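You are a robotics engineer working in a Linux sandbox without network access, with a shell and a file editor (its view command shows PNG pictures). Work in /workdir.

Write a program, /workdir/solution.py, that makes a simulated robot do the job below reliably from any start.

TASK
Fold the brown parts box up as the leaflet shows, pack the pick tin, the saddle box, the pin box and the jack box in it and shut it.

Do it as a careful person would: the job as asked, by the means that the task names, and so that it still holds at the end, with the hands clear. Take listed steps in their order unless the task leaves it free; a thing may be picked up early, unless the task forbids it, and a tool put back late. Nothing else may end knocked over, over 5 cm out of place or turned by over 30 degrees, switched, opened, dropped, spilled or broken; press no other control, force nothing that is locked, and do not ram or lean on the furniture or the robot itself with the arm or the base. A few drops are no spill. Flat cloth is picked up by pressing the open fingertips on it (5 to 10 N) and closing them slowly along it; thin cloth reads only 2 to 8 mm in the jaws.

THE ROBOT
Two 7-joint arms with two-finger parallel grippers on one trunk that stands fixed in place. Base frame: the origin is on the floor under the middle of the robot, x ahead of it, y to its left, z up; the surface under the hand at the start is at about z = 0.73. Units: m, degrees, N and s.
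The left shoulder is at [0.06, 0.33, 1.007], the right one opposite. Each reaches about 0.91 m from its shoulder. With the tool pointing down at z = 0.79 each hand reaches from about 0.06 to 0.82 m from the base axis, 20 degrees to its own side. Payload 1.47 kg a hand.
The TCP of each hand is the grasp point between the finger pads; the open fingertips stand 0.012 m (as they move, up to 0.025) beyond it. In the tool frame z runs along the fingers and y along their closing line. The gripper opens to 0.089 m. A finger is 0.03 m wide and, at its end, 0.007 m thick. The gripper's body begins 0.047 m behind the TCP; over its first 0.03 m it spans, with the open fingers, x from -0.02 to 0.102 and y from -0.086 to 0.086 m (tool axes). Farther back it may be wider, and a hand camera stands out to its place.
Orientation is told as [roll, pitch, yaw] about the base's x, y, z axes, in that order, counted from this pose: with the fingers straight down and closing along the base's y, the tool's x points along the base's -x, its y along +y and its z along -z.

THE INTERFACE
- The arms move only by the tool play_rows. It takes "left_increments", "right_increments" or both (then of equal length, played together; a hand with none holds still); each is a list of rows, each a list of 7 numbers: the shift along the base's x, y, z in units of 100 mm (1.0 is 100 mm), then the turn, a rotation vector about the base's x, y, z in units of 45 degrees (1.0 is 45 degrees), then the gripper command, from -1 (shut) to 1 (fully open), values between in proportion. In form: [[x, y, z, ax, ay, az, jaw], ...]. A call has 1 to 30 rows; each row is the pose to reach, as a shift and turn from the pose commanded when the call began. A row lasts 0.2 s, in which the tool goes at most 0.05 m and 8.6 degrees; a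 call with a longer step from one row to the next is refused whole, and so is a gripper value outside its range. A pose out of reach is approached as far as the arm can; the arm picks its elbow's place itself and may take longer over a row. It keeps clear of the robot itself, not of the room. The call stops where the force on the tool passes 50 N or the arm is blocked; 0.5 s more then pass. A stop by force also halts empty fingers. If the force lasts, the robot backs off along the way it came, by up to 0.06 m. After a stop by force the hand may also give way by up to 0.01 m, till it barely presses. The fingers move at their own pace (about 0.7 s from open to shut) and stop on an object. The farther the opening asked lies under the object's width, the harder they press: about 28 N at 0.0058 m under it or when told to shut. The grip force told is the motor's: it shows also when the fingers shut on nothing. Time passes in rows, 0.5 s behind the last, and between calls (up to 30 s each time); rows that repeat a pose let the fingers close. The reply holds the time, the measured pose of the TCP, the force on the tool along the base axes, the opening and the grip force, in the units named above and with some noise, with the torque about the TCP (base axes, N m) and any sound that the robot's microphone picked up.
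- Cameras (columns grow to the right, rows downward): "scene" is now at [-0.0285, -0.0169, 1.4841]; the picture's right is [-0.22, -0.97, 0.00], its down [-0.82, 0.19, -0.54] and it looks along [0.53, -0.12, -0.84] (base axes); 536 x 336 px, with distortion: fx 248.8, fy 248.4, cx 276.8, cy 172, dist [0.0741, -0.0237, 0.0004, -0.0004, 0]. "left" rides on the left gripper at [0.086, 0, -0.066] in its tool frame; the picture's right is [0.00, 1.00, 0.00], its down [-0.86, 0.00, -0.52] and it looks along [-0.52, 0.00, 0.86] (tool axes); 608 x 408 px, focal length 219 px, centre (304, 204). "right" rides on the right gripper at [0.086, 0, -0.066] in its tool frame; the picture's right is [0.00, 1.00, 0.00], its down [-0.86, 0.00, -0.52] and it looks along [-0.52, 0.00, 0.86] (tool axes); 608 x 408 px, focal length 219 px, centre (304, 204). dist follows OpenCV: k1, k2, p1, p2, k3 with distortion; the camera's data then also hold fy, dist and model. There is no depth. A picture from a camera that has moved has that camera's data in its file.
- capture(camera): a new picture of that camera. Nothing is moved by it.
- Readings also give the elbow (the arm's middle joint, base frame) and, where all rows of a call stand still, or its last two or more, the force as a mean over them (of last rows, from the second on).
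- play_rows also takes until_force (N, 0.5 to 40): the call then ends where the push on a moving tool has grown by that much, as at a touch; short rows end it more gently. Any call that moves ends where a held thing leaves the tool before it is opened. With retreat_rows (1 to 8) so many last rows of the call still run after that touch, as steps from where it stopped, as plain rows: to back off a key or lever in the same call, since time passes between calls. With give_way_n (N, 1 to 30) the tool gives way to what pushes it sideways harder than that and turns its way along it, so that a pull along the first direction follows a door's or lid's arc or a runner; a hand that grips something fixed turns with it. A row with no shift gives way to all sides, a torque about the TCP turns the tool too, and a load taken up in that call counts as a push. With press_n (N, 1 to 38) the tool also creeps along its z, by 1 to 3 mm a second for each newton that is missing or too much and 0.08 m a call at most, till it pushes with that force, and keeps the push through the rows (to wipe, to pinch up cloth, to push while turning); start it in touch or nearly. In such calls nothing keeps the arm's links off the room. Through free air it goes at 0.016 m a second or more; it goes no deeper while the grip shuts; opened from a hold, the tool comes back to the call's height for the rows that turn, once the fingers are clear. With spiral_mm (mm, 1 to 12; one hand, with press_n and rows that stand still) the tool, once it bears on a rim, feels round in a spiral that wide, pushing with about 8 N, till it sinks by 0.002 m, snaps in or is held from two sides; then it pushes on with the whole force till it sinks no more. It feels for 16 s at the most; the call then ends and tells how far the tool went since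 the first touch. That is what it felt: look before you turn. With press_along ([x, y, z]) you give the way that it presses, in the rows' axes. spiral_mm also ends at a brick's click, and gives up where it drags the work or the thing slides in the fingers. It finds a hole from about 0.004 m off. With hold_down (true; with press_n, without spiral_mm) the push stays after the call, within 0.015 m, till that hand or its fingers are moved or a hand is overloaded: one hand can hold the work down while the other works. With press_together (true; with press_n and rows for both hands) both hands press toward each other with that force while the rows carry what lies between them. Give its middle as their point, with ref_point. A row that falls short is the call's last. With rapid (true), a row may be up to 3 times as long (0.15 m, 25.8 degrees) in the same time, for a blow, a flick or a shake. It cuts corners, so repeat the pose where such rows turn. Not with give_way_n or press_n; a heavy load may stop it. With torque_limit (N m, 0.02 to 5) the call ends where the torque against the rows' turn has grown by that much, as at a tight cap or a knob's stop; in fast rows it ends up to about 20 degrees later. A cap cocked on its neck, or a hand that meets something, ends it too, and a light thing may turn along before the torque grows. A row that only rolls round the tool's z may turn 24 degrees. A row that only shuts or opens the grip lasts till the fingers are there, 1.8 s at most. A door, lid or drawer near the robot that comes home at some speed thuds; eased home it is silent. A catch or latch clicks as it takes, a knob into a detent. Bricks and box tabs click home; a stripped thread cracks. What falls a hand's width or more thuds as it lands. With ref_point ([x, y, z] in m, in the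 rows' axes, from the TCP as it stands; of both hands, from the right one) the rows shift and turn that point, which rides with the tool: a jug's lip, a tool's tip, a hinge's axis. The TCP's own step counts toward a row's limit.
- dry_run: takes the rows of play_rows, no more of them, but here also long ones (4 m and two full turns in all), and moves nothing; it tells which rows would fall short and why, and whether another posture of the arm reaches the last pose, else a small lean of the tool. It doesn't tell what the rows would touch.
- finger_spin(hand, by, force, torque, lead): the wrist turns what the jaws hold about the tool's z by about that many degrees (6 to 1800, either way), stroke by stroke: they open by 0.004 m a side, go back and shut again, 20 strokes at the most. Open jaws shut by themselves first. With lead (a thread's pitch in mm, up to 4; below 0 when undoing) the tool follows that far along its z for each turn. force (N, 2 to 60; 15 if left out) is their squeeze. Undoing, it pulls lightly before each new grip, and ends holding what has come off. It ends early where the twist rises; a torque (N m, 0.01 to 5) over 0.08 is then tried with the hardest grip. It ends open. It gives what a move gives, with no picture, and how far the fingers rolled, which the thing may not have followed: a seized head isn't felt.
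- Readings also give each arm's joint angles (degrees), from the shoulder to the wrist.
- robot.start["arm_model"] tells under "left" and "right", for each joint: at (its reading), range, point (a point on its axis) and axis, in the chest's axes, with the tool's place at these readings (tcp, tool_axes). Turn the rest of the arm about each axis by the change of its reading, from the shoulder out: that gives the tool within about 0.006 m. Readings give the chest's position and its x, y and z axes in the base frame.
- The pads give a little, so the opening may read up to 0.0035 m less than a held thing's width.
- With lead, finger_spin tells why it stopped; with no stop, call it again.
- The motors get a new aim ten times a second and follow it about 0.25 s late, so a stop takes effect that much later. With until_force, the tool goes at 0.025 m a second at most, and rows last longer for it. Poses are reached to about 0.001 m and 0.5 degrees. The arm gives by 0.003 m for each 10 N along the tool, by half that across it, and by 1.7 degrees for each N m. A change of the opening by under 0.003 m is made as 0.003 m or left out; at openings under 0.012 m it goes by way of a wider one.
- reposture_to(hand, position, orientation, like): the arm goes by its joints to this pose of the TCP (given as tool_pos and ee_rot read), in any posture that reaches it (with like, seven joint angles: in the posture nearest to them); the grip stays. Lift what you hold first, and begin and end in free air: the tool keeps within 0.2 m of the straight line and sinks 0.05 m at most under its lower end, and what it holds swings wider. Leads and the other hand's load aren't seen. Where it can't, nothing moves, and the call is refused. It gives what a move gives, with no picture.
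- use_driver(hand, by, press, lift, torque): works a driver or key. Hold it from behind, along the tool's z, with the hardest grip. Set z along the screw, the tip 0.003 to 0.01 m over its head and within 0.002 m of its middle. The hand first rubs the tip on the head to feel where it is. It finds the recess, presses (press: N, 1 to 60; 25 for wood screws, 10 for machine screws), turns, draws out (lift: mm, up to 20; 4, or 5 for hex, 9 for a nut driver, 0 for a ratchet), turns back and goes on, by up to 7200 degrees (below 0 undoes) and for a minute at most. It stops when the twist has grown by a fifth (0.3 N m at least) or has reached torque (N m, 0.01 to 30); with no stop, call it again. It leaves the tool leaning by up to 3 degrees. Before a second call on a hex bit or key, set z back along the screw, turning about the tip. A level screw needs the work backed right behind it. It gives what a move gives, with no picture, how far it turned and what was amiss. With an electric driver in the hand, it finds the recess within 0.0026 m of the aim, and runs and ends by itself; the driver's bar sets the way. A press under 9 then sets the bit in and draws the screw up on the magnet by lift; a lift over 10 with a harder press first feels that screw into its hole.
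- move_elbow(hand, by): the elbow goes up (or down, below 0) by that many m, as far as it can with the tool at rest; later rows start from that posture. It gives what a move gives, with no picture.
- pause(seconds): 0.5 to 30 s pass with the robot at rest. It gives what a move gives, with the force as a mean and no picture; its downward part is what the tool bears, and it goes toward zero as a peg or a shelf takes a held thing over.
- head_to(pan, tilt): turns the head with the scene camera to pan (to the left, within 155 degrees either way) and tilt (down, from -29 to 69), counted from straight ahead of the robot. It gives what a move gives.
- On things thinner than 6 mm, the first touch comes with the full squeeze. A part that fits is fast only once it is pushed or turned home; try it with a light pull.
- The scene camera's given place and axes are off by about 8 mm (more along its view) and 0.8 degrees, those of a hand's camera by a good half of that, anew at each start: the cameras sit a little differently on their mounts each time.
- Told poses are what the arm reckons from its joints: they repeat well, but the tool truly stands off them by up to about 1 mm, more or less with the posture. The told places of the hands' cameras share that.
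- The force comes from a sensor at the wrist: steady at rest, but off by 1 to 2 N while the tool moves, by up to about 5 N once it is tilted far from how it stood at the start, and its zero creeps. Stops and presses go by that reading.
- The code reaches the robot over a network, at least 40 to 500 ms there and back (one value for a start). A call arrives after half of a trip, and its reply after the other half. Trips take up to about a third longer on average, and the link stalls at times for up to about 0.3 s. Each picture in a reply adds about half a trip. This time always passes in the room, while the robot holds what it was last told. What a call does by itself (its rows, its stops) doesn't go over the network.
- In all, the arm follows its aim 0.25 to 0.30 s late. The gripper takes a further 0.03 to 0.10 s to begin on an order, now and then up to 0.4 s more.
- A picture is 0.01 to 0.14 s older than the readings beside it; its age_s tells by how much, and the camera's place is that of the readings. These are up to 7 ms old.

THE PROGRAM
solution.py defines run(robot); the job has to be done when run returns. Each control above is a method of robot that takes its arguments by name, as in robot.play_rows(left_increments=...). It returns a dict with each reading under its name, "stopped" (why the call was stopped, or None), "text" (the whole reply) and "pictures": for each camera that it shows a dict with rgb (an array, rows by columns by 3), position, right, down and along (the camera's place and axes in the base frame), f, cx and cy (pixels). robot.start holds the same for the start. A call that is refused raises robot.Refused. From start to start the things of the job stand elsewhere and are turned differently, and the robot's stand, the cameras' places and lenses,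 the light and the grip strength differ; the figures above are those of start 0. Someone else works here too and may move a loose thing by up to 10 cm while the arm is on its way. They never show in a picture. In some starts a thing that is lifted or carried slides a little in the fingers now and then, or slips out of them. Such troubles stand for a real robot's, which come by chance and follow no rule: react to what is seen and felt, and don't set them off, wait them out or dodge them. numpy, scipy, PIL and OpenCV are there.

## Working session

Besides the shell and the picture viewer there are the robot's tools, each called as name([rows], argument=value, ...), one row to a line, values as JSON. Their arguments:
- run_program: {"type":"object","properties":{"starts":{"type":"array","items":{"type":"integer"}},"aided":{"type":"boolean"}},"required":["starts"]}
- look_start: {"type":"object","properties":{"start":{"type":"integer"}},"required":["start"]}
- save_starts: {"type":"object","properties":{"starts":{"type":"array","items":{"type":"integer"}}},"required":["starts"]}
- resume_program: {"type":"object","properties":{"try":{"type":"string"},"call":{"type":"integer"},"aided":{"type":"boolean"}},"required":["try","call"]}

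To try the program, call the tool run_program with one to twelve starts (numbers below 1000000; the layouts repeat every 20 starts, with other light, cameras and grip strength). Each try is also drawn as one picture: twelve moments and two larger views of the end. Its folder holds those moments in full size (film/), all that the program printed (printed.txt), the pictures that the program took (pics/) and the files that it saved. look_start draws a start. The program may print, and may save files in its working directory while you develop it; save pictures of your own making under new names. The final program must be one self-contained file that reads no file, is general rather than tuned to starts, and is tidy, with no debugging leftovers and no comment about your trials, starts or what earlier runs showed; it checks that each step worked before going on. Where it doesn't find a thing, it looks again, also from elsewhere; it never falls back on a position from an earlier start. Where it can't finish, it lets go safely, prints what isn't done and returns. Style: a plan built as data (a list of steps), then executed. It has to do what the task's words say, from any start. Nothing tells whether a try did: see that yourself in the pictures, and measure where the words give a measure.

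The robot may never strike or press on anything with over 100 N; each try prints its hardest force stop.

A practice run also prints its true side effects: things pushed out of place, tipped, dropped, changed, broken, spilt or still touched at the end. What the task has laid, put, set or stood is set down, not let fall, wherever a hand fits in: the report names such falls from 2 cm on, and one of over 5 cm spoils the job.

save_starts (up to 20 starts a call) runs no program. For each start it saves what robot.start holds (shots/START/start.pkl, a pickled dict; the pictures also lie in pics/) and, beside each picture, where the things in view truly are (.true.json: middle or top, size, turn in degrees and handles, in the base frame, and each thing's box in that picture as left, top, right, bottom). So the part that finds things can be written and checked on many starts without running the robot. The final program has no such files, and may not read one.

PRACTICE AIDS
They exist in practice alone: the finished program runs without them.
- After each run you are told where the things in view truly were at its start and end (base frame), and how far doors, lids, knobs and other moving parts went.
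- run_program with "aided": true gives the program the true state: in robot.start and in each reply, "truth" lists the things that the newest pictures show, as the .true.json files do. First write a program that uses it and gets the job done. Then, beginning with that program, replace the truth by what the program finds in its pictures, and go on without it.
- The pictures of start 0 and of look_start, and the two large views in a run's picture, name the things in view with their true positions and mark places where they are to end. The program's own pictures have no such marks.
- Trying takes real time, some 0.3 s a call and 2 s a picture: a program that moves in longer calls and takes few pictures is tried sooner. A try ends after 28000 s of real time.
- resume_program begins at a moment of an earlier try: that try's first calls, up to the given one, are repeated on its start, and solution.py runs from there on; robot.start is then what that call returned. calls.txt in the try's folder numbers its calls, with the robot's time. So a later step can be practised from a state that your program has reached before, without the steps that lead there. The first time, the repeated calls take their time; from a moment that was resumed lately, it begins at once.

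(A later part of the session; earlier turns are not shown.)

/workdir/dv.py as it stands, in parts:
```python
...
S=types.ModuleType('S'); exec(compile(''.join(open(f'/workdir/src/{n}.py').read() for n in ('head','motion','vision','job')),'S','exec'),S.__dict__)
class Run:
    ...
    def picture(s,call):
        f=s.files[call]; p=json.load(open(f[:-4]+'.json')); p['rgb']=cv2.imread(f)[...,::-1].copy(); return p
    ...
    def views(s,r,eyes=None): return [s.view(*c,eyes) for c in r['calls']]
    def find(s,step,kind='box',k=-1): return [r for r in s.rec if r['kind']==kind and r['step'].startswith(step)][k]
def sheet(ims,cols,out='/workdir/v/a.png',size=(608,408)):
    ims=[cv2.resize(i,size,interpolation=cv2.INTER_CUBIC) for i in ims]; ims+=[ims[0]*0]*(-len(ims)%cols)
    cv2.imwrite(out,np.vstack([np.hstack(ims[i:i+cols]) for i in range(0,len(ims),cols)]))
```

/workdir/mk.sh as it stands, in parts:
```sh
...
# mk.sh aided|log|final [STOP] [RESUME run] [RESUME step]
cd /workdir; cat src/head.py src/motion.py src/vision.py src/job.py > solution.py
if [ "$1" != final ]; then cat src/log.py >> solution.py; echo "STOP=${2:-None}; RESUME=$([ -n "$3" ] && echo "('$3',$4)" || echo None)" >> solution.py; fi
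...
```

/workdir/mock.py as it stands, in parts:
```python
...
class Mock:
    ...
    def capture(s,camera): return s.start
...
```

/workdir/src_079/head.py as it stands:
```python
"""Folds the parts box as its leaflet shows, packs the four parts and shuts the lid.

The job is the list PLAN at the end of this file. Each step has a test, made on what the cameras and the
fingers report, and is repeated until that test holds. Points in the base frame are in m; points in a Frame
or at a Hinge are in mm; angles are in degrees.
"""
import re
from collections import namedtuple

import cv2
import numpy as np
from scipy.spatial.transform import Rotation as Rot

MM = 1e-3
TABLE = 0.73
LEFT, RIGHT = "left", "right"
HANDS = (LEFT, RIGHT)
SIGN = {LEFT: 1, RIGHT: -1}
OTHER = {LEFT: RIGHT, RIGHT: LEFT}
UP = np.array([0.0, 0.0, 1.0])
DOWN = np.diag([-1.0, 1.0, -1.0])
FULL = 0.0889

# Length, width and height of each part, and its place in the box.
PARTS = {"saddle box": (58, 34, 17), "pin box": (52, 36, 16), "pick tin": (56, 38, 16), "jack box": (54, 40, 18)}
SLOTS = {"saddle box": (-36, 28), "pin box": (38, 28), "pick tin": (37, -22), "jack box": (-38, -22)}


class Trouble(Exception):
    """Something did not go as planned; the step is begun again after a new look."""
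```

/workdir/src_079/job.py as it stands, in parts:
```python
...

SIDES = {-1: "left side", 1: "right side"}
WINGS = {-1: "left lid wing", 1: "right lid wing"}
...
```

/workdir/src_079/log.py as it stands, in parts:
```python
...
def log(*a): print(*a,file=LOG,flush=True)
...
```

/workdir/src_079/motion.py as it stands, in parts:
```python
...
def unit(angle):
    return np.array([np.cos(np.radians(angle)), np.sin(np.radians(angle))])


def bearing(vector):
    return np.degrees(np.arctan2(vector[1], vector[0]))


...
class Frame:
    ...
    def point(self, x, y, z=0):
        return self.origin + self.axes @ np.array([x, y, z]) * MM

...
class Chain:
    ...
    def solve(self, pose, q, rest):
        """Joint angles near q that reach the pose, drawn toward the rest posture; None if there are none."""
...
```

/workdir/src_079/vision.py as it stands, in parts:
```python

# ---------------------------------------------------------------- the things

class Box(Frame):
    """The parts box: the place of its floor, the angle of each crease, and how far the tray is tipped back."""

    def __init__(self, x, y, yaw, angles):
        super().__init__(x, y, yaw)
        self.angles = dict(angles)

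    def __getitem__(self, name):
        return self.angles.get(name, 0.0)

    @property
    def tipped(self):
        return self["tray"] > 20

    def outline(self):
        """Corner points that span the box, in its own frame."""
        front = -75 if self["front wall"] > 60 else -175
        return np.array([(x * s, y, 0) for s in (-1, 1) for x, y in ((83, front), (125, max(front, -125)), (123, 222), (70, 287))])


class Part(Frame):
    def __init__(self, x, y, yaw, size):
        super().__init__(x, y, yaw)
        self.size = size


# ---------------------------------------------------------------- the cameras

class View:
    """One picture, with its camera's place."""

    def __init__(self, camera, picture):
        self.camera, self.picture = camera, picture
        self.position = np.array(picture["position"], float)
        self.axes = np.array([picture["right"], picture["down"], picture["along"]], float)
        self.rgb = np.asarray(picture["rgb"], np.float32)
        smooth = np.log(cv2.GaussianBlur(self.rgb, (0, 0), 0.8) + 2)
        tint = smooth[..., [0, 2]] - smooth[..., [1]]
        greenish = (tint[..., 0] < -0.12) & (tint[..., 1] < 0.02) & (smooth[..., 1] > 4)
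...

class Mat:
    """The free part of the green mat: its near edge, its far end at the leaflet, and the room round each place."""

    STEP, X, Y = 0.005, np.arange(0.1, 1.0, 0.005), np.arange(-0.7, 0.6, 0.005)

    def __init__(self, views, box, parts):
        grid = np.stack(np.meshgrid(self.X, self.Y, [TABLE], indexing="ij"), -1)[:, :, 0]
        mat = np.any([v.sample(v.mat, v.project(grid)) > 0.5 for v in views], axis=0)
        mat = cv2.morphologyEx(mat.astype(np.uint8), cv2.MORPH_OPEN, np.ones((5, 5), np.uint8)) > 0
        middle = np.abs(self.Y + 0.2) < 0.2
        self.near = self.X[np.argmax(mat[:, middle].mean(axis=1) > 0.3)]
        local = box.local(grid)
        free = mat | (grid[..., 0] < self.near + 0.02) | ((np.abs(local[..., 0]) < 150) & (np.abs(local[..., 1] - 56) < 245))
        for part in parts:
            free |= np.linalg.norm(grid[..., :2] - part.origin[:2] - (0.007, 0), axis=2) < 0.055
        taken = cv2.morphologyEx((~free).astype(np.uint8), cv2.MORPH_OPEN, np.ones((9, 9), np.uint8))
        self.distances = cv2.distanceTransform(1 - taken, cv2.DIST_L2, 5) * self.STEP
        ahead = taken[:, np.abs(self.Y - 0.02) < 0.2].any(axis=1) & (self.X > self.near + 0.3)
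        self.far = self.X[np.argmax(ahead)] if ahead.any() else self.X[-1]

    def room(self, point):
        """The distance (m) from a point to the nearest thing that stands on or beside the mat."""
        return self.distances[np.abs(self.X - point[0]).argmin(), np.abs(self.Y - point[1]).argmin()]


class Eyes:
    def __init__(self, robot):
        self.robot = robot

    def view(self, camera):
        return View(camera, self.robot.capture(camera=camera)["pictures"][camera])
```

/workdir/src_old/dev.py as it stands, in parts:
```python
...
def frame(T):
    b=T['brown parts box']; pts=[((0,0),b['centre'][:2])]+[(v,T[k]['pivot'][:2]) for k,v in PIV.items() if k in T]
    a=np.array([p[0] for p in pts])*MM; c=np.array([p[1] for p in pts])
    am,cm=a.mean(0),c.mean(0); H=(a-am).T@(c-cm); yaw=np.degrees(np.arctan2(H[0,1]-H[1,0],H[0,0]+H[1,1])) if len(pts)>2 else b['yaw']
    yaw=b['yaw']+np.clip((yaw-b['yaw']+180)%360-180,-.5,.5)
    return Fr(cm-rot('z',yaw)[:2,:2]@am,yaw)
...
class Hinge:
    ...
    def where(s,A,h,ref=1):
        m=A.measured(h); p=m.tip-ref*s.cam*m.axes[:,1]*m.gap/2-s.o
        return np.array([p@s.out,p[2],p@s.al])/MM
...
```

View /workdir/v/a.png

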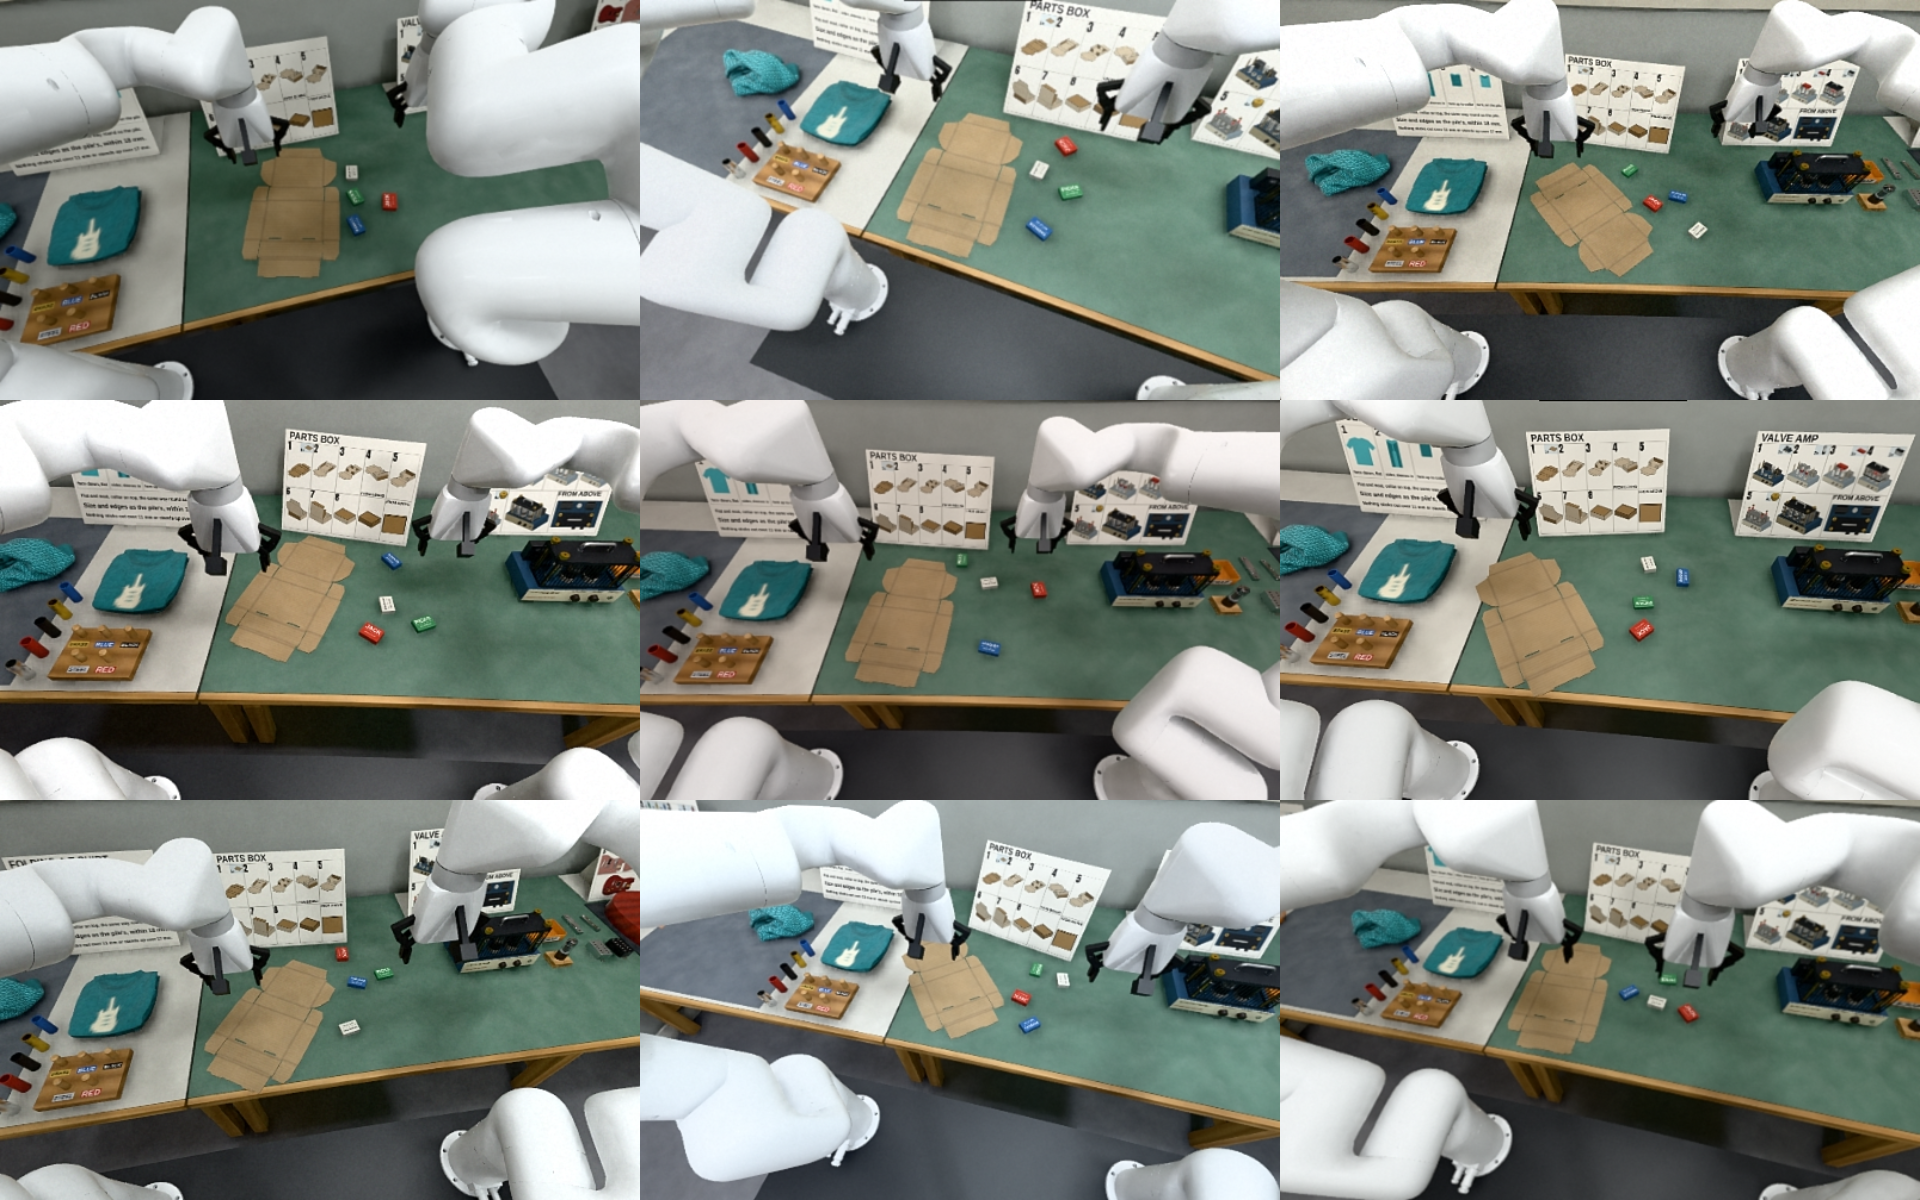

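```bash
cd /workdir && python3 - <<'E'
old=open('src/vision.py').read()
mat=old[old.index('class Mat:'):old.index('class Eyes:')]
new='''
# ---------------------------------------------------------------- the things

def mirrored(half):
    return half + [(-x, y) for x, y in half[::-1]]


def paired(name, parent, at, outward, outline):
    """A panel on the blank's right and its mirror image on the left."""
    return {f"{side} {name}": Panel(parent.format(side), (sign * at[0], at[1]), 90 + sign * (outward - 90), [(sign * x, y) for x, y in outline])
            for side, sign in (("left", -1), ("right", 1))}


# The flat blank. Each panel hangs on its parent by a crease through a point, and lies outward from it toward a bearing.
Panel = namedtuple("Panel", "parent at outward outline")
PANELS = {
    "tray": Panel(None, (0, 69.1), -90, mirrored([(86.5, 69.1), (86.5, -69.1)])),
    **paired("side", "tray", (86.5, 0), 0, [(86.5, 65.6), (136, 65.6), (136, -65.6), (86.5, -65.6)]),
    **paired("back ear", "{} side", (0, 65.6), 90, [(89, 65.6), (89, 121), (125, 121), (134.5, 100), (134.5, 65.6)]),
    **paired("front ear", "{} side", (0, -65.6), -90, [(89, -65.6), (89, -125), (126, -125), (134.5, -105), (134.5, -65.6)]),
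    "front wall": Panel("tray", (0, -69.1), -90, mirrored([(88, -69.1), (88, -118.1)])),
    "wall top": Panel("front wall", (0, -118.1), -90, mirrored([(88, -118.1), (88, -125)])),
    "inner wall": Panel("wall top", (0, -125), -90, mirrored([(83, -125), (83, -172), (66, -172), (66, -175), (32, -175), (32, -172)])),
    "back wall": Panel("tray", (0, 69.1), 90, mirrored([(88, 69.1), (88, 118)])),
    "lid": Panel("back wall", (0, 118), 90, mirrored([(83, 118), (83, 246)])),
    **paired("lid wing", "lid", (82, 0), 0, [(83, 123), (98, 128), (111, 138), (120, 153), (123, 170), (123, 222), (83, 238)]),
    "lid flap": Panel("lid", (0, 246), 90, mirrored([(78, 246), (68, 287)])),
}
NAMES = list(PANELS)
SIDES = {-1: "left side", 1: "right side"}
WINGS = {-1: "left lid wing", 1: "right lid wing"}
EARS = {(-1, 1): "left back ear", (1, 1): "right back ear", (-1, -1): "left front ear", (1, -1): "right front ear"}
ROLL = ("front wall", "wall top", "inner wall")


def rim_of(outline, step):
    """Points at about even steps round an outline, and the outward direction at each."""
    corners, points, normals = np.array(outline, float), [], []
    sense = np.sign(cv2.contourArea(corners.astype(np.float32), True))
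    for a, b in zip(corners, np.roll(corners, -1, axis=0)):
        length = np.linalg.norm(b - a)
        count = round(length / step)
        points += [a + (b - a) * (k + 0.5) / count for k in range(count)]
        normals += [sense * np.array([b[1] - a[1], a[0] - b[0]]) / length] * count
    return np.array(points), np.array(normals)


class Blank:
    """The blank's panels as a map with one cell a mm, and as points on their faces and rims."""

    CORNER = np.array([-150, -190])

    def __init__(self):
        self.cells = np.full((500, 300), 255, np.uint8)
        for index, panel in enumerate(PANELS.values()):
            cv2.fillPoly(self.cells, [np.int32((panel.outline - self.CORNER - 0.5) * 16)], index, shift=4)
        rims = [rim_of(panel.outline, 7) for panel in PANELS.values()]
        self.rim_panel = np.concatenate([np.full(len(points), index) for index, (points, _) in enumerate(rims)])
        self.rim, self.outward = (np.pad(np.concatenate(part), ((0, 0), (0, 1))) for part in zip(*rims))
        rows, columns = np.nonzero(self.cells[6::12, 6::12] < 255)
        self.face_panel = self.cells[6::12, 6::12][rows, columns]
        self.face = np.pad(np.c_[columns, rows] * 12 + 6 + self.CORNER, ((0, 0), (0, 1)))

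    def panel_at(self, x, y):
        return self.cells[np.clip(y - self.CORNER[1], 0, 499).astype(int), np.clip(x - self.CORNER[0], 0, 299).astype(int)]


BLANK = Blank()


class Box(Frame):
    """The parts box: the place of its floor, the angle of each crease, and how far the tray is tipped back."""

    def __init__(self, x, y, yaw, angles):
        super().__init__(x, y, yaw)
        self.angles = dict(angles)

    def __getitem__(self, name):
        return self.angles.get(name, 0.0)

    @property
    def tipped(self):
        return self["tray"] > 20

    def bent(self, angles):
        return Box(*self.origin[:2], self.yaw, {**self.angles, **angles})

    def outline(self):
        """Corner points that span the box, in its own frame."""
        front = -75 if self["front wall"] > 60 else -175
        return np.array([(x * s, y, 0) for s in (-1, 1) for x, y in ((83, front), (125, max(front, -125)), (123, 222), (70, 287))])

    @cached_property
    def frames(self):
        """For each panel, the turn and the shift that take the middle of its card from the flat blank to its place."""
        frames = {None: (self.axes, self.point(0, 0, 1.5))}
        for name, panel in PANELS.items():
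            turn = cv2.Rodrigues(np.radians(self[name]) * np.r_[unit(panel.outward - 90), 0])[0]
            (axes, shift), at = frames[panel.parent], np.r_[panel.at, 0] * MM
            frames[name] = axes @ turn, shift + axes @ (at - turn @ at)
        return tuple(np.array(part) for part in zip(*(frames[name] for name in NAMES)))

    def placed(self, panels, points):
        turns, shifts = self.frames
        return np.einsum("nij,nj->ni", turns[panels], points * MM) + shifts[panels]

    def hit(self, eye, rays):
        """The panel that each ray from the eye meets first (-1 if none), and how far along the ray."""
        panels, depths = np.full(len(rays), -1), np.full(len(rays), np.inf)
        for index, (turn, shift) in enumerate(zip(*self.frames)):
            start, (x, y, z) = (eye - shift) @ turn / MM, turn.T @ rays.T
            far = -start[2] / np.where(z == 0, 1e-9, z)
            met = (BLANK.panel_at(start[0] + far * x, start[1] + far * y) == index) & (far > 0) & (far * MM < depths)
            panels[met], depths[met] = index, far[met] * MM
        return panels, depths

    def contour(self, view):
        """The rim points that outline the box in a view: their panels, places in the blank, pixels and outward directions."""
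        panels, rim = BLANK.rim_panel, BLANK.rim
        middle, inner, along = (view.project(self.placed(panels, p)) for p in (rim, rim - BLANK.outward, rim + np.cross(BLANK.outward, UP)))
        normals = (along - middle) @ np.array([[0, 1], [-1, 0]])
        normals *= (np.sign(np.sum(normals * (middle - inner), axis=1)) / (np.linalg.norm(normals, axis=1) + 1e-9))[:, None]
        face = np.sign(np.sum(normals * (view.project(self.placed(panels, rim + UP)) - middle), axis=1))
        rim = rim + 1.5 * face[:, None] * UP
        pixels = view.project(self.placed(panels, rim))
        met = self.hit(view.position, view.rays(np.concatenate([middle + normals * k for k in (-1.5, 1.5, 4)])))[0].reshape(3, -1)
        free = (met[0] >= 0) & (met[1] < 0) & (met[2] < 0) & view.shows(pixels, 5)
        return panels[free], rim[free], pixels[free], normals[free]


class Part(Frame):
    def __init__(self, x, y, yaw, size):
        super().__init__(x, y, yaw)
        self.size = size


# ---------------------------------------------------------------- the cameras

class View:
    """One picture, with its camera's place as corrected by the mount: a shift (mm) and a turn in the camera's axes."""

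    def __init__(self, camera, picture, mount):
        self.camera, self.mount = camera, mount
        self.told = np.array(picture["position"], float), np.array([picture["right"], picture["down"], picture["along"]], float)
        self.focal = np.array([picture["f"], picture.get("fy") or picture["f"]])
        self.centre = np.array([picture["cx"], picture["cy"]]) - 0.5
        self.dist = picture.get("dist")
        self.rgb = np.asarray(picture["rgb"], np.float32)
        smooth = np.log(cv2.GaussianBlur(self.rgb, (0, 0), 0.8) + 2)
        tint = smooth[..., [0, 2]] - smooth[..., [1]]
        greenish = (tint[..., 0] < -0.12) & (tint[..., 1] < 0.02) & (smooth[..., 1] > 4)
        self.tint = tint - np.median(tint[greenish], axis=0)
        self.light = smooth[..., 1] - np.median(smooth[..., 1][greenish])
        self.mat = (np.linalg.norm(self.tint, axis=2) < 0.11) & (self.light > -1)
        red, blue = self.tint[..., 0], self.tint[..., 1]
        self.card = (red > 0.27) & (red < 0.75) & (red - blue > 0.4) & (blue < -0.04) & (self.light > -1.6)

    @property
    def position(self):
        return self.told[0] + self.mount[:3] * MM @ self.told[1]

    @property
    def axes(self):
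        return cv2.Rodrigues(np.radians(self.mount[3:]))[0] @ self.told[1]

    def distorted(self, points):
        if self.dist is None:
            return points
        (k1, k2, p1, p2, k3), x, y = self.dist, points[..., 0], points[..., 1]
        r2 = np.minimum(x * x + y * y, 2.5)
        scale = 1 + r2 * (k1 + r2 * (k2 + r2 * k3))
        return np.stack([x * scale + 2 * p1 * x * y + p2 * (r2 + 2 * x * x), y * scale + p1 * (r2 + 2 * y * y) + 2 * p2 * x * y], -1)

    def project(self, points):
        local = (points - self.position) @ self.axes.T
        return self.distorted(local[..., :2] / np.maximum(local[..., 2:], 1e-3)) * self.focal + self.centre

    def rays(self, pixels):
        seen = points = np.clip((pixels - self.centre) / self.focal, -2, 2)
        for _ in range(4):
            points = points + seen - self.distorted(points)
        return np.c_[points, np.ones(len(points))] @ self.axes

    def shows(self, pixels, margin=0):
        return np.all((pixels >= margin) & (pixels < np.array(self.rgb.shape[1::-1]) - 1 - margin), axis=-1)

    @staticmethod
    def sample(image, pixels):
        flat = np.clip(pixels, -1e4, 1e4).astype(np.float32)
        return cv2.remap(image.astype(np.float32), flat[..., 0], flat[..., 1], cv2.INTER_LINEAR)

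    def edges(self, mask, pixels, normals, reach):
        """How far along each normal, within reach (pixels), the masked thing ends, and whether it clearly does so."""
        steps, rows = np.arange(-reach - 4, reach + 4.1, 0.5), np.arange(len(pixels))[:, None]
        lines = pixels[:, None] + steps[:, None] * normals[:, None]
        drop = cv2.filter2D(self.sample(mask, lines), -1, np.array([[1] * 6 + [0] + [-1] * 6]) / 6)[:, 8:-8]
        best = np.argmax(drop - 0.03 * np.abs(steps[8:-8]), axis=1)[:, None]
        sideways = normals[:, None, ::-1] * (1, -1)
        colours = np.mean([self.sample(self.rgb, lines[rows, best + np.arange(17)] + k * sideways) for k in (-1, 0, 1)], axis=0)
        inside, outside = colours[:, :3].mean(axis=1) + 1, colours[:, -3:].mean(axis=1)
        foreign = outside - inside * (np.sum(outside * inside, axis=1) / np.sum(inside * inside, axis=1))[:, None]
        strength = np.linalg.norm(foreign, axis=1) + 1e-6
        share = np.einsum("nkc,nc->nk", colours[:, 3:-3], foreign) / strength[:, None] ** 2
        offsets = steps[8 + best[:, 0]] + 2.75 - 0.5 * np.clip(share, -0.2, 1.2).sum(axis=1)
        return offsets, (drop[rows, best][:, 0] > 0.6) & (strength > 8)


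'''+mat+'''class Evidence:
    """A thinned set of the views' pixels round the box, against which a shape of the box is rated."""

    def __init__(self, views, box):
        self.samples = []
        for view in views:
            stride = 2 if view.camera == "scene" else 4
            pixels = np.stack(np.meshgrid(*(np.arange(0, n, stride) for n in view.rgb.shape[1::-1])), -1).reshape(-1, 2)
            rays, toward = view.rays(pixels), box.point(0, 55, 40) - view.position
            near = np.linalg.norm(np.cross(rays, toward), axis=1) < 0.27 * np.linalg.norm(rays, axis=1)
            card, mat, light = (image[pixels[:, 1], pixels[:, 0]] for image in (view.card, view.mat, view.light))
            keep = near & (card | mat)
            self.samples.append((view.position, rays[keep], card[keep], light[keep]))

    def misfit(self, box):
        """The count of pixels that contradict this shape, by their colour or by an uneven shade within a panel."""
        total = 0
        for eye, rays, card, light in self.samples:
            panels = box.hit(eye, rays)[0]
            total += np.sum((panels >= 0) != card)
            panels, light = panels[card & (panels >= 0)], light[card & (panels >= 0)]
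            shade = np.bincount(panels, light) / np.maximum(np.bincount(panels), 1)
            total += 0.6 * np.minimum(((light - shade[panels]) / 0.3) ** 2, 1).sum()
        return total


def adjust(residuals, values, spread, rounds=3):
    """Robust least squares from the values, which are believed within their spread; returns the change and its doubt."""
    change = np.zeros(len(values))
    for _ in range(rounds):
        errors = residuals(values + change)
        slopes = np.array([(residuals(values + change + 0.02 * step) - errors) / 0.02 for step in np.eye(len(values))])
        step = np.zeros(len(values))
        for scale in (4, 2, 1, 0.7, 0.7):
            weighted = slopes / (1 + ((errors + step @ slopes) / scale) ** 2)
            normal = weighted @ slopes.T + np.diag(spread ** -2.0)
            step = -np.linalg.solve(normal, weighted @ errors + change / spread ** 2)
        change += step
    return change, np.sqrt(np.diag(np.linalg.inv(normal)))


class Eyes:
    def __init__(self, robot):
        self.robot, self.mounts = robot, {camera: np.zeros(6) for camera in ("scene", *HANDS)}

    def view(self, camera):
        return View(camera, self.robot.capture(camera=camera)["pictures"][camera], self.mounts[camera])

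    def fit(self, views, box, spreads, reaches=(8, 4, 2), cameras=()):
        """Draws the box's outline onto the card's edges, by its place, the creases in spreads and these cameras' mounts."""
        def unpack(values):
            for camera, mount in zip(cameras, values[3 + len(spreads):].reshape(-1, 6)):
                self.mounts[camera][:] = mount
            return Box(*values[:2] * MM, values[2], {**box.angles, **dict(zip(spreads, values[3:]))})

        def residuals(values):
            shape = unpack(values)
            return np.concatenate([np.sum((view.project(shape.placed(panels, rim)) - pixels) * normals, axis=1)
                                   for view, panels, rim, pixels, normals in matches])

        values = np.r_[box.origin[:2] / MM, box.yaw, [box[name] for name in spreads], *(self.mounts[c] for c in cameras)]
        spread = np.r_[30, 30, 10, list(spreads.values()), [4, 4, 4, 0.4, 0.4, 0.4] * len(cameras)]
        for reach in reaches:
            matches = []
            for view in views:
                panels, rim, pixels, normals = unpack(values).contour(view)
                if len(pixels):
                    offsets, clear = view.edges(view.card, pixels, normals, reach)
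                    matches.append((view, panels[clear], rim[clear], (pixels + offsets[:, None] * normals)[clear], normals[clear]))
            if sum(len(match[1]) for match in matches) < 30:
                raise Trouble("the box's outline is not in sight")
            values = values + adjust(residuals, values, spread, 2)[0]
        self.matches = matches
        return unpack(values)
'''
open('src/vision.py','w').write(new)
j=open('src/job.py').read()
a=j.index('SIDES = {'); b=j.index('ASIDE =')
open('src/job.py','w').write(j[:a]+j[b:])
h=open('src/head.py').read().replace('from collections import namedtuple\n','from collections import namedtuple\nfrom functools import cached_property\n'); open('src/head.py','w').write(h)
E
cat >> dv.py <<'E'
FULL=['074_start9','077_start2','077_start4','077_start6','078_start8','078_start10','078_start15','078_start16','078_start18']
def draw(v,b,zoom=2,crop=True,size=(640,440)):
    im=cv2.resize(v.rgb[...,::-1].astype(np.uint8),None,fx=4,fy=4,interpolation=cv2.INTER_CUBIC); allp=[]
    for i,p in enumerate(S.PANELS.values()):
        q=v.project(b.placed(np.full(len(p.outline),i),np.c_[p.outline,np.zeros(len(p.outline))])); allp.append(q)
        cv2.polylines(im,[np.int32((np.clip(q,-2e3,2e3)+.5)*4)],True,(255,0,255),2 if v.camera!='scene' else 1,cv2.LINE_AA)
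    if crop:
        q=np.concatenate(allp); lo=np.maximum(q.min(0)-20,0).astype(int)*4; hi=(q.max(0)+20).astype(int)*4; im=im[lo[1]:hi[1],lo[0]:hi[0]]
    return cv2.resize(im,size,interpolation=cv2.INTER_AREA)
E
python3 --version; cat > t2.py <<'E'
from dv import *
for n in FULL+['057_start0','059_start1']:
    R=Run(n); r=R.find('find',kind='cal'); E=S.Eyes(None); vs=R.views(r,E); t=S.Box(*r['true']); t0=time.time()
    b=S.Box(t.origin[0]+.008,t.origin[1]-.008,t.yaw+2,{})
    b=E.fit(vs,b,{},reaches=(14,10,6,3,2),cameras=list(E.mounts))
    res=[np.sum((v.project(b.placed(p,r_))-px)*nn,1) for v,p,r_,px,nn in E.matches]
    print(n,(b.origin-t.origin)[:2]*1e3,round(b.yaw-t.yaw,2),[(len(x),round(float(np.median(x)),2),round(float(np.median(abs(x))),2)) for x in res],round(time.time()-t0,1))
    print('    ',*[np.round(m,2).tolist() for m in E.mounts.values()])
sheet([draw(v,b) for v in vs],3,size=(640,440))
E
python3 t2.py
```

```text
Python 3.13.15
074_start9 [ 0.6 -1.1] 0.05 [(171, 0.03, 0.13), (142, 0.1, 0.22), (157, 0.2, 0.29), (184, 0.04, 0.34), (143, 0.03, 0.34), (165, 0.2, 0.37), (131, 0.26, 0.45), (141, -0.02, 0.15)] 0.3
     [8.15, 1.0, -3.82, -0.34, 1.09, -0.4] [2.49, -4.71, -3.91, 0.27, -0.06, -0.02] [-1.68, 0.66, 2.57, 0.11, -0.1, 0.12]
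077_start2 [0.6 0.5] 0.31 [(194, 0.05, 0.14), (156, 0.02, 0.32), (171, 0.06, 0.37), (163, 0.07, 0.46), (137, -0.06, 0.28), (192, 0.03, 0.31), (173, -0.01, 0.31), (193, -0.04, 0.19)] 0.3
     [-9.86, 0.36, 11.83, -0.15, 0.09, 0.83] [0.81, 2.34, 6.81, -0.71, 0.16, 0.42] [-2.27, -5.4, 2.7, -0.09, -0.21, -0.09]
077_start4 [-0.7  0.1] -0.21 [(174, 0.04, 0.13), (114, -0.14, 0.39), (126, 0.05, 0.25), (145, 0.07, 0.28), (161, 0.16, 0.33), (174, -0.03, 0.37), (182, 0.11, 0.34), (166, -0.07, 0.23)] 0.3
     [1.46, -5.24, -5.82, -0.19, 0.09, 1.3] [1.01, 5.53, -2.65, -0.66, -0.26, 0.5] [1.38, -3.79, -0.34, 0.71, 0.29, -0.24]
077_start6 [-0.3 -0.7] -0.47 [(193, 0.03, 0.12), (143, -0.01, 0.24), (149, 0.03, 0.2), (138, 0.05, 0.28), (140, 0.13, 0.31), (190, -0.08, 0.4), (191, 0.05, 0.32), (186, -0.06, 0.16)] 0.3
     [-7.4, 2.54, -7.73, -0.44, -0.49, -0.52] [4.66, 3.92, 1.79, 0.09, 0.9, -0.25] [0.4, 0.95, 10.03, -0.17, -0.11, -0.35]
078_start8 [1.5 1.8] -0.06 [(177, -0.01, 0.14), (163, 0.16, 0.33), (176, -0.08, 0.26), (143, -0.08, 0.36), (135, 0.24, 0.41), (159, 0.03, 0.45), (176, 0.21, 0.49), (173, -0.05, 0.16)] 0.3
     [-6.83, -2.79, 6.45, -0.21, 0.21, 0.14] [-3.76, 0.49, -9.96, 0.15, 0.14, 0.1] [3.61, 0.04, 1.95, 0.19, 0.17, -0.23]
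078_start10 [ 0.4 -1.5] -0.55 [(193, 0.03, 0.14), (130, -0.03, 0.27), (133, -0.03, 0.17), (140, -0.08, 0.22), (141, 0.13, 0.3), (189, 0.02, 0.33), (192, 0.01, 0.27), (187, -0.02, 0.17)] 0.3
     [-7.62, 5.95, 8.47, -0.46, -1.45, 0.67] [-2.33, -4.63, 6.91, 0.1, 0.14, -0.56] [-0.58, -0.6, -3.46, 0.11, -0.07, -0.14]
078_start15 [-0.8  0.3] 0.39 [(167, 0.04, 0.14), (120, 0.05, 0.24), (133, 0.18, 0.25), (138, 0.07, 0.23), (177, 0.01, 0.27), (157, 0.15, 0.63), (180, -0.03, 0.32), (130, -0.1, 0.18)] 0.3
     [-0.08, -4.81, -4.79, -0.56, -0.15, -0.32] [-2.64, -2.5, 2.28, 0.23, -0.43, 0.15] [2.21, -4.95, 6.39, 0.41, 0.12, 0.2]
078_start16 [-0.1  1.2] 0.11 [(162, 0.02, 0.15), (127, -0.0, 0.22), (144, 0.01, 0.19), (137, 0.01, 0.23), (139, 0.1, 0.24), (139, 0.28, 0.46), (165, -0.03, 0.37), (147, -0.03, 0.2)] 0.3
     [-1.28, -9.11, -9.83, -0.04, 0.42, 0.76] [-1.09, 1.08, 0.13, 0.07, 0.06, 0.16] [2.74, -4.01, 0.08, 1.16, 0.51, 0.1]
078_start18 [ 0.  -0.3] -0.48 [(165, 0.04, 0.12), (169, -0.07, 0.26), (166, -0.21, 0.35), (138, 0.03, 0.28), (125, -0.0, 0.29), (155, 0.07, 0.3), (170, 0.1, 0.28), (158, -0.06, 0.16)] 0.3
     [-5.4, 0.21, 5.5, 0.36, 0.15, -0.32] [-1.91, 5.0, -1.18, -0.83, 0.32, -0.26] [3.33, -1.24, 0.11, 0.57, 0.71, 0.14]
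057_start0 [ 0.6 -0.8] 0.0 [(194, 0.01, 0.16), (151, 0.1, 0.32), (145, -0.13, 0.46), (142, 0.05, 0.63), (193, 0.06, 0.26), (144, 0.14, 0.41), (171, 0.12, 0.32), (189, -0.03, 0.16)] 0.3
     [4.79, -11.59, -11.23, 0.47, 0.85, -0.17] [6.04, -2.61, 2.73, 0.78, 0.08, -0.11] [-1.91, -2.98, -6.9, -0.03, -0.33, 0.25]
059_start1 [0.4 0.1] 0.02 [(186, -0.01, 0.14), (132, -0.09, 0.28), (133, -0.14, 0.23), (132, 0.0, 0.24), (146, 0.05, 0.41), (159, 0.05, 0.32), (189, 0.1, 0.34), (180, -0.02, 0.14)] 0.3
     [-11.77, -0.54, 1.55, -0.05, -0.25, 0.09] [3.76, 4.73, 6.88, -1.01, -0.17, 0.26] [4.16, -6.29, -1.16, 0.82, -0.1, -0.31]
```

View /workdir/v/a.png

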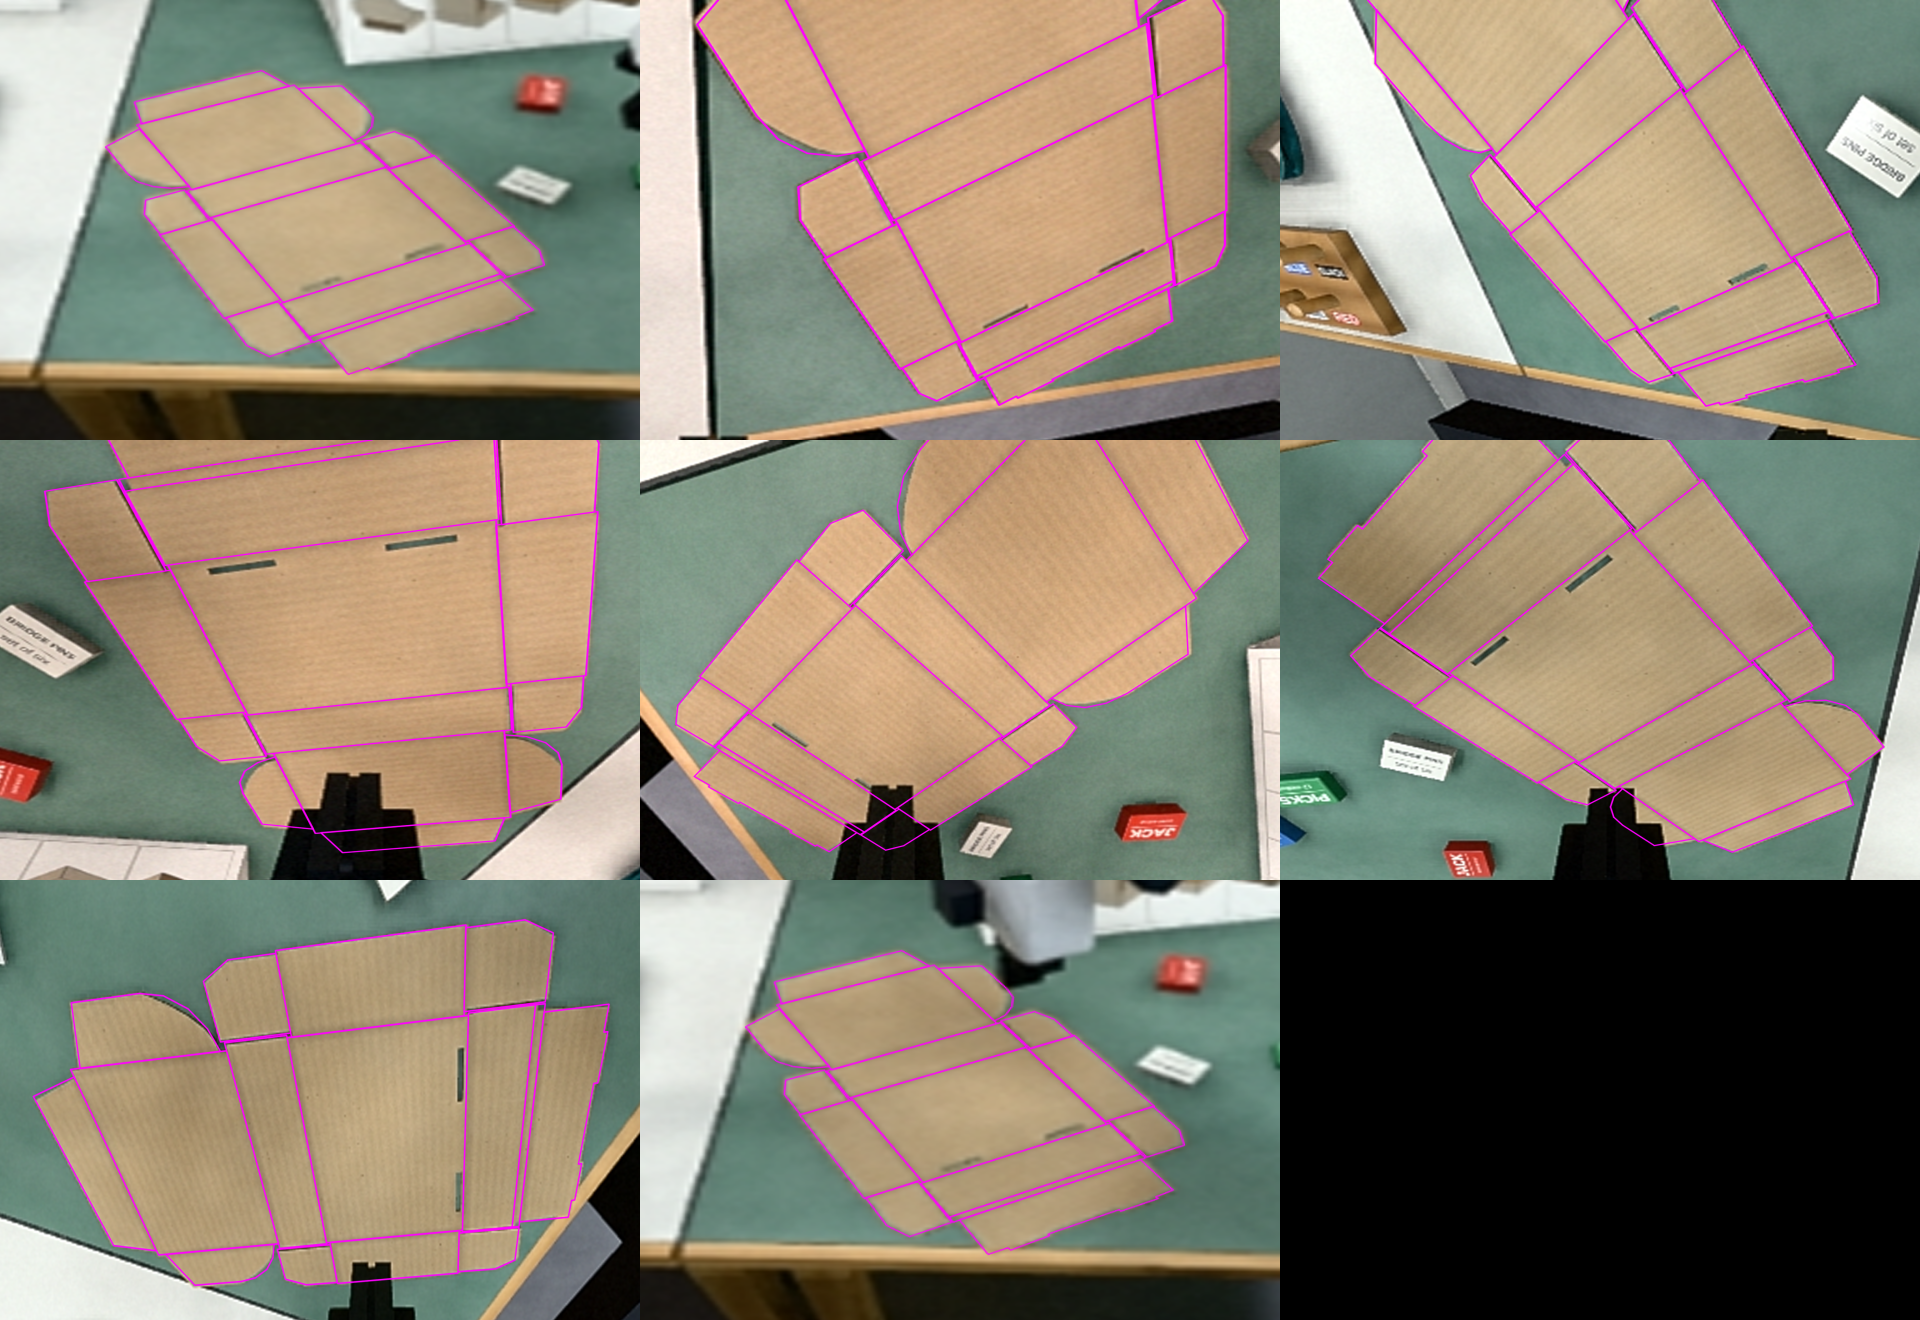

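```bash
cd /workdir && cat > t3.py <<'E'
from dv import *
import collections
D=collections.defaultdict(list); B=S.BLANK; ortho=[]
for n in FULL+['057_start0','059_start1']:
    R=Run(n); r=R.find('find',kind='cal'); E=S.Eyes(None); vs=R.views(r,E); t=S.Box(*r['true'])
    b=E.fit(vs,t.bent({k:0 for k in t.angles}),{},reaches=(14,10,6,3,2,2),cameras=list(E.mounts))
    print(n,(b.origin-t.origin)[:2]*1e3,round(b.yaw-t.yaw,2),[round(float(np.median(abs(np.sum((v.project(b.placed(p,r_))-px)*nn,1)))),2) for v,p,r_,px,nn in E.matches])
    for v,p,r_,px,nn in E.matches:
        if v.camera=='scene': continue
        idx=[np.argmin(np.linalg.norm(B.rim[:,:2]-q[:2],axis=1)+100*(B.rim_panel!=pp)) for q,pp in zip(r_,p)]
        a=v.project(b.placed(p,r_)); k=np.sum((v.project(b.placed(p,r_+B.outward[idx]))-a)*nn,1); e=np.sum((px-a)*nn,1)/k
        for i,x,kk,z in zip(idx,e,k,r_[:,2]):
            if kk>.4: D[(S.NAMES[B.rim_panel[i]].replace('left ','').replace('right ',''),round(abs(B.rim[i,0]),1),round(B.rim[i,1],1),round(B.outward[i,0]*np.sign(B.rim[i,0]),1),round(B.outward[i,1],1))].append((x,z))
last=None
for k in sorted(D,key=lambda k:(k[0],k[3],k[4],k[2],k[1])):
    a=np.array(D[k])
    if len(a)>8:
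        if last!=(k[0],k[3],k[4]): print(); print(k[0],(float(k[3]),float(k[4])),end=': '); last=(k[0],k[3],k[4])
        print(f'({k[1]:.0f},{k[2]:.0f}) {np.median(a[a[:,1]>0,0]) if (a[:,1]>0).any() else 9:.1f}/{np.median(a[a[:,1]<0,0]) if (a[:,1]<0).any() else 9:.1f}',end=' ')
E
python3 t3.py
```

```text
074_start9 [ 0.5 -1.1] 0.05 [0.13, 0.22, 0.29, 0.33, 0.34, 0.37, 0.45, 0.15]
077_start2 [0.6 0.5] 0.3 [0.14, 0.31, 0.36, 0.46, 0.28, 0.31, 0.32, 0.19]
077_start4 [-0.7  0.1] -0.22 [0.13, 0.39, 0.27, 0.28, 0.34, 0.38, 0.34, 0.23]
077_start6 [-0.3 -0.7] -0.47 [0.13, 0.24, 0.2, 0.28, 0.31, 0.4, 0.31, 0.16]
078_start8 [1.5 1.8] -0.06 [0.13, 0.33, 0.26, 0.37, 0.41, 0.44, 0.49, 0.16]
078_start10 [ 0.4 -1.5] -0.55 [0.14, 0.26, 0.17, 0.21, 0.3, 0.33, 0.27, 0.17]
078_start15 [-0.8  0.3] 0.39 [0.14, 0.22, 0.26, 0.24, 0.27, 0.64, 0.32, 0.18]
078_start16 [-0.1  1.2] 0.11 [0.15, 0.22, 0.2, 0.23, 0.25, 0.45, 0.36, 0.2]
078_start18 [ 0.  -0.3] -0.48 [0.12, 0.26, 0.36, 0.27, 0.29, 0.3, 0.28, 0.16]
057_start0 [ 0.6 -0.8] 0.01 [0.15, 0.31, 0.47, 0.63, 0.26, 0.43, 0.34, 0.17]
059_start1 [0.4 0.1] 0.02 [0.14, 0.28, 0.24, 0.24, 0.41, 0.32, 0.35, 0.14]

back ear (-0.0, 1.0): (93,121) -0.2/-0.0 (100,121) 0.7/0.8 (107,121) 1.0/0.7 (114,121) 1.1/0.9 (121,121) 0.8/0.8 
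back ear (0.9, 0.4): (133,104) 0.3/0.1 (130,110) 0.1/-0.0 (127,118) -0.3/-0.4 
back ear (1.0, -0.0): (134,69) -0.2/-0.3 (134,76) -0.5/-0.4 (134,83) -0.5/-0.5 (134,90) -0.4/-0.4 (134,97) -0.4/-0.5 
back wall (-0.0, 1.0): (84,118) 0.7/0.4 
front ear (0.0, -1.0): (93,-125) 1.0/0.0 (100,-125) 1.3/0.7 (108,-125) 1.2/0.5 (115,-125) 1.2/0.5 (122,-125) 0.7/0.2 
front ear (0.9, -0.4): (127,-122) -1.1/-0.8 (130,-115) -0.6/-0.4 (133,-108) -0.3/-0.0 
front ear (1.0, -0.0): (134,-102) -0.4/-0.2 (134,-95) -0.4/-0.3 (134,-89) -0.3/-0.4 (134,-82) -0.4/-0.3 (134,-75) -0.4/-0.3 (134,-69) -0.3/-0.1 
inner wall (-0.0, -1.0): (35,-175) 0.4/-0.1 (42,-175) 0.5/-0.1 (49,-175) 0.6/0.2 (56,-175) 0.4/0.1 (63,-175) -0.2/-0.7 (0,-172) 0.5/0.1 (7,-172) 0.6/0.0 (14,-172) 0.6/0.1 (21,-172) 0.6/0.1 (28,-172) 1.1/0.5 (70,-172) 0.5/0.2 (79,-172) 0.4/-0.2 
inner wall (1.0, -0.0): (83,-169) -1.6/-1.4 (83,-162) -1.3/-1.1 (83,-155) -0.9/-0.6 (83,-148) -0.4/-0.1 (83,-142) 0.1/0.3 (83,-135) 0.5/0.6 (83,-128) 0.5/0.7 
lid (0.0, 1.0): (80,246) 0.2/1.2 
lid (1.0, 0.0): (83,122) -0.2/0.6 (83,242) -0.1/0.4 
lid flap (0.0, 1.0): (0,287) -0.4/0.4 (7,287) -0.3/0.8 (14,287) -0.4/0.3 (22,287) -0.2/0.6 (29,287) -0.2/0.6 (36,287) -0.3/0.7 (43,287) -0.3/0.5 (50,287) -0.2/0.6 (57,287) -0.3/0.5 (64,287) -0.5/0.2 
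lid flap (1.0, 0.2): (77,249) -0.5/-0.2 (76,256) -0.8/-0.7 (74,263) -1.0/-1.0 (72,270) -1.4/-1.3 (70,277) -1.7/-1.5 (69,284) -2.1/-1.8 
lid wing (0.3, -0.9): (87,124) -1.7/-0.9 (94,127) -1.7/-1.5 
lid wing (0.4, 0.9): (120,223) 1.2/1.4 (113,226) 1.4/1.4 (106,229) 1.4/1.4 (100,231) 1.2/1.5 (93,234) 1.2/1.4 (86,237) 1.2/1.2 
lid wing (0.6, -0.8): (101,130) -2.5/-3.2 (108,136) -3.4/-3.4 
lid wing (0.9, -0.5): (113,142) -4.2/-3.9 (118,149) -3.9/-3.6 
lid wing (1.0, -0.2): (121,157) -3.1/-2.6 (122,166) -0.6/-0.4 
lid wing (1.0, 0.0): (123,174) 0.3/0.3 (123,181) 0.3/0.3 (123,189) 0.3/0.4 (123,196) 0.3/0.4 (123,203) 0.3/0.3 (123,211) 0.3/0.4 (123,218) 0.2/0.4 
side (1.0, -0.0): (136,-62) -0.2/0.0 (136,-55) -0.0/0.1 (136,-48) -0.1/-0.0 (136,-41) -0.0/0.1 (136,-34) -0.0/-0.0 (136,-28) -0.0/-0.0 (136,-21) -0.0/0.0 (136,-14) -0.1/-0.0 (136,-7) -0.0/-0.0 (136,0) -0.1/-0.0 (136,7) -0.0/-0.0 (136,14) -0.0/-0.0 (136,21) -0.2/-0.0 (136,28) -0.1/-0.1 (136,34) -0.1/-0.2 (136,41) -0.1/0.0 (136,48) -0.1/0.1 (136,55) -0.1/-0.1 (136,62) -0.2/-0.0 
wall top (0.0, -1.0): (84,-125) -3.0/-2.8 
```

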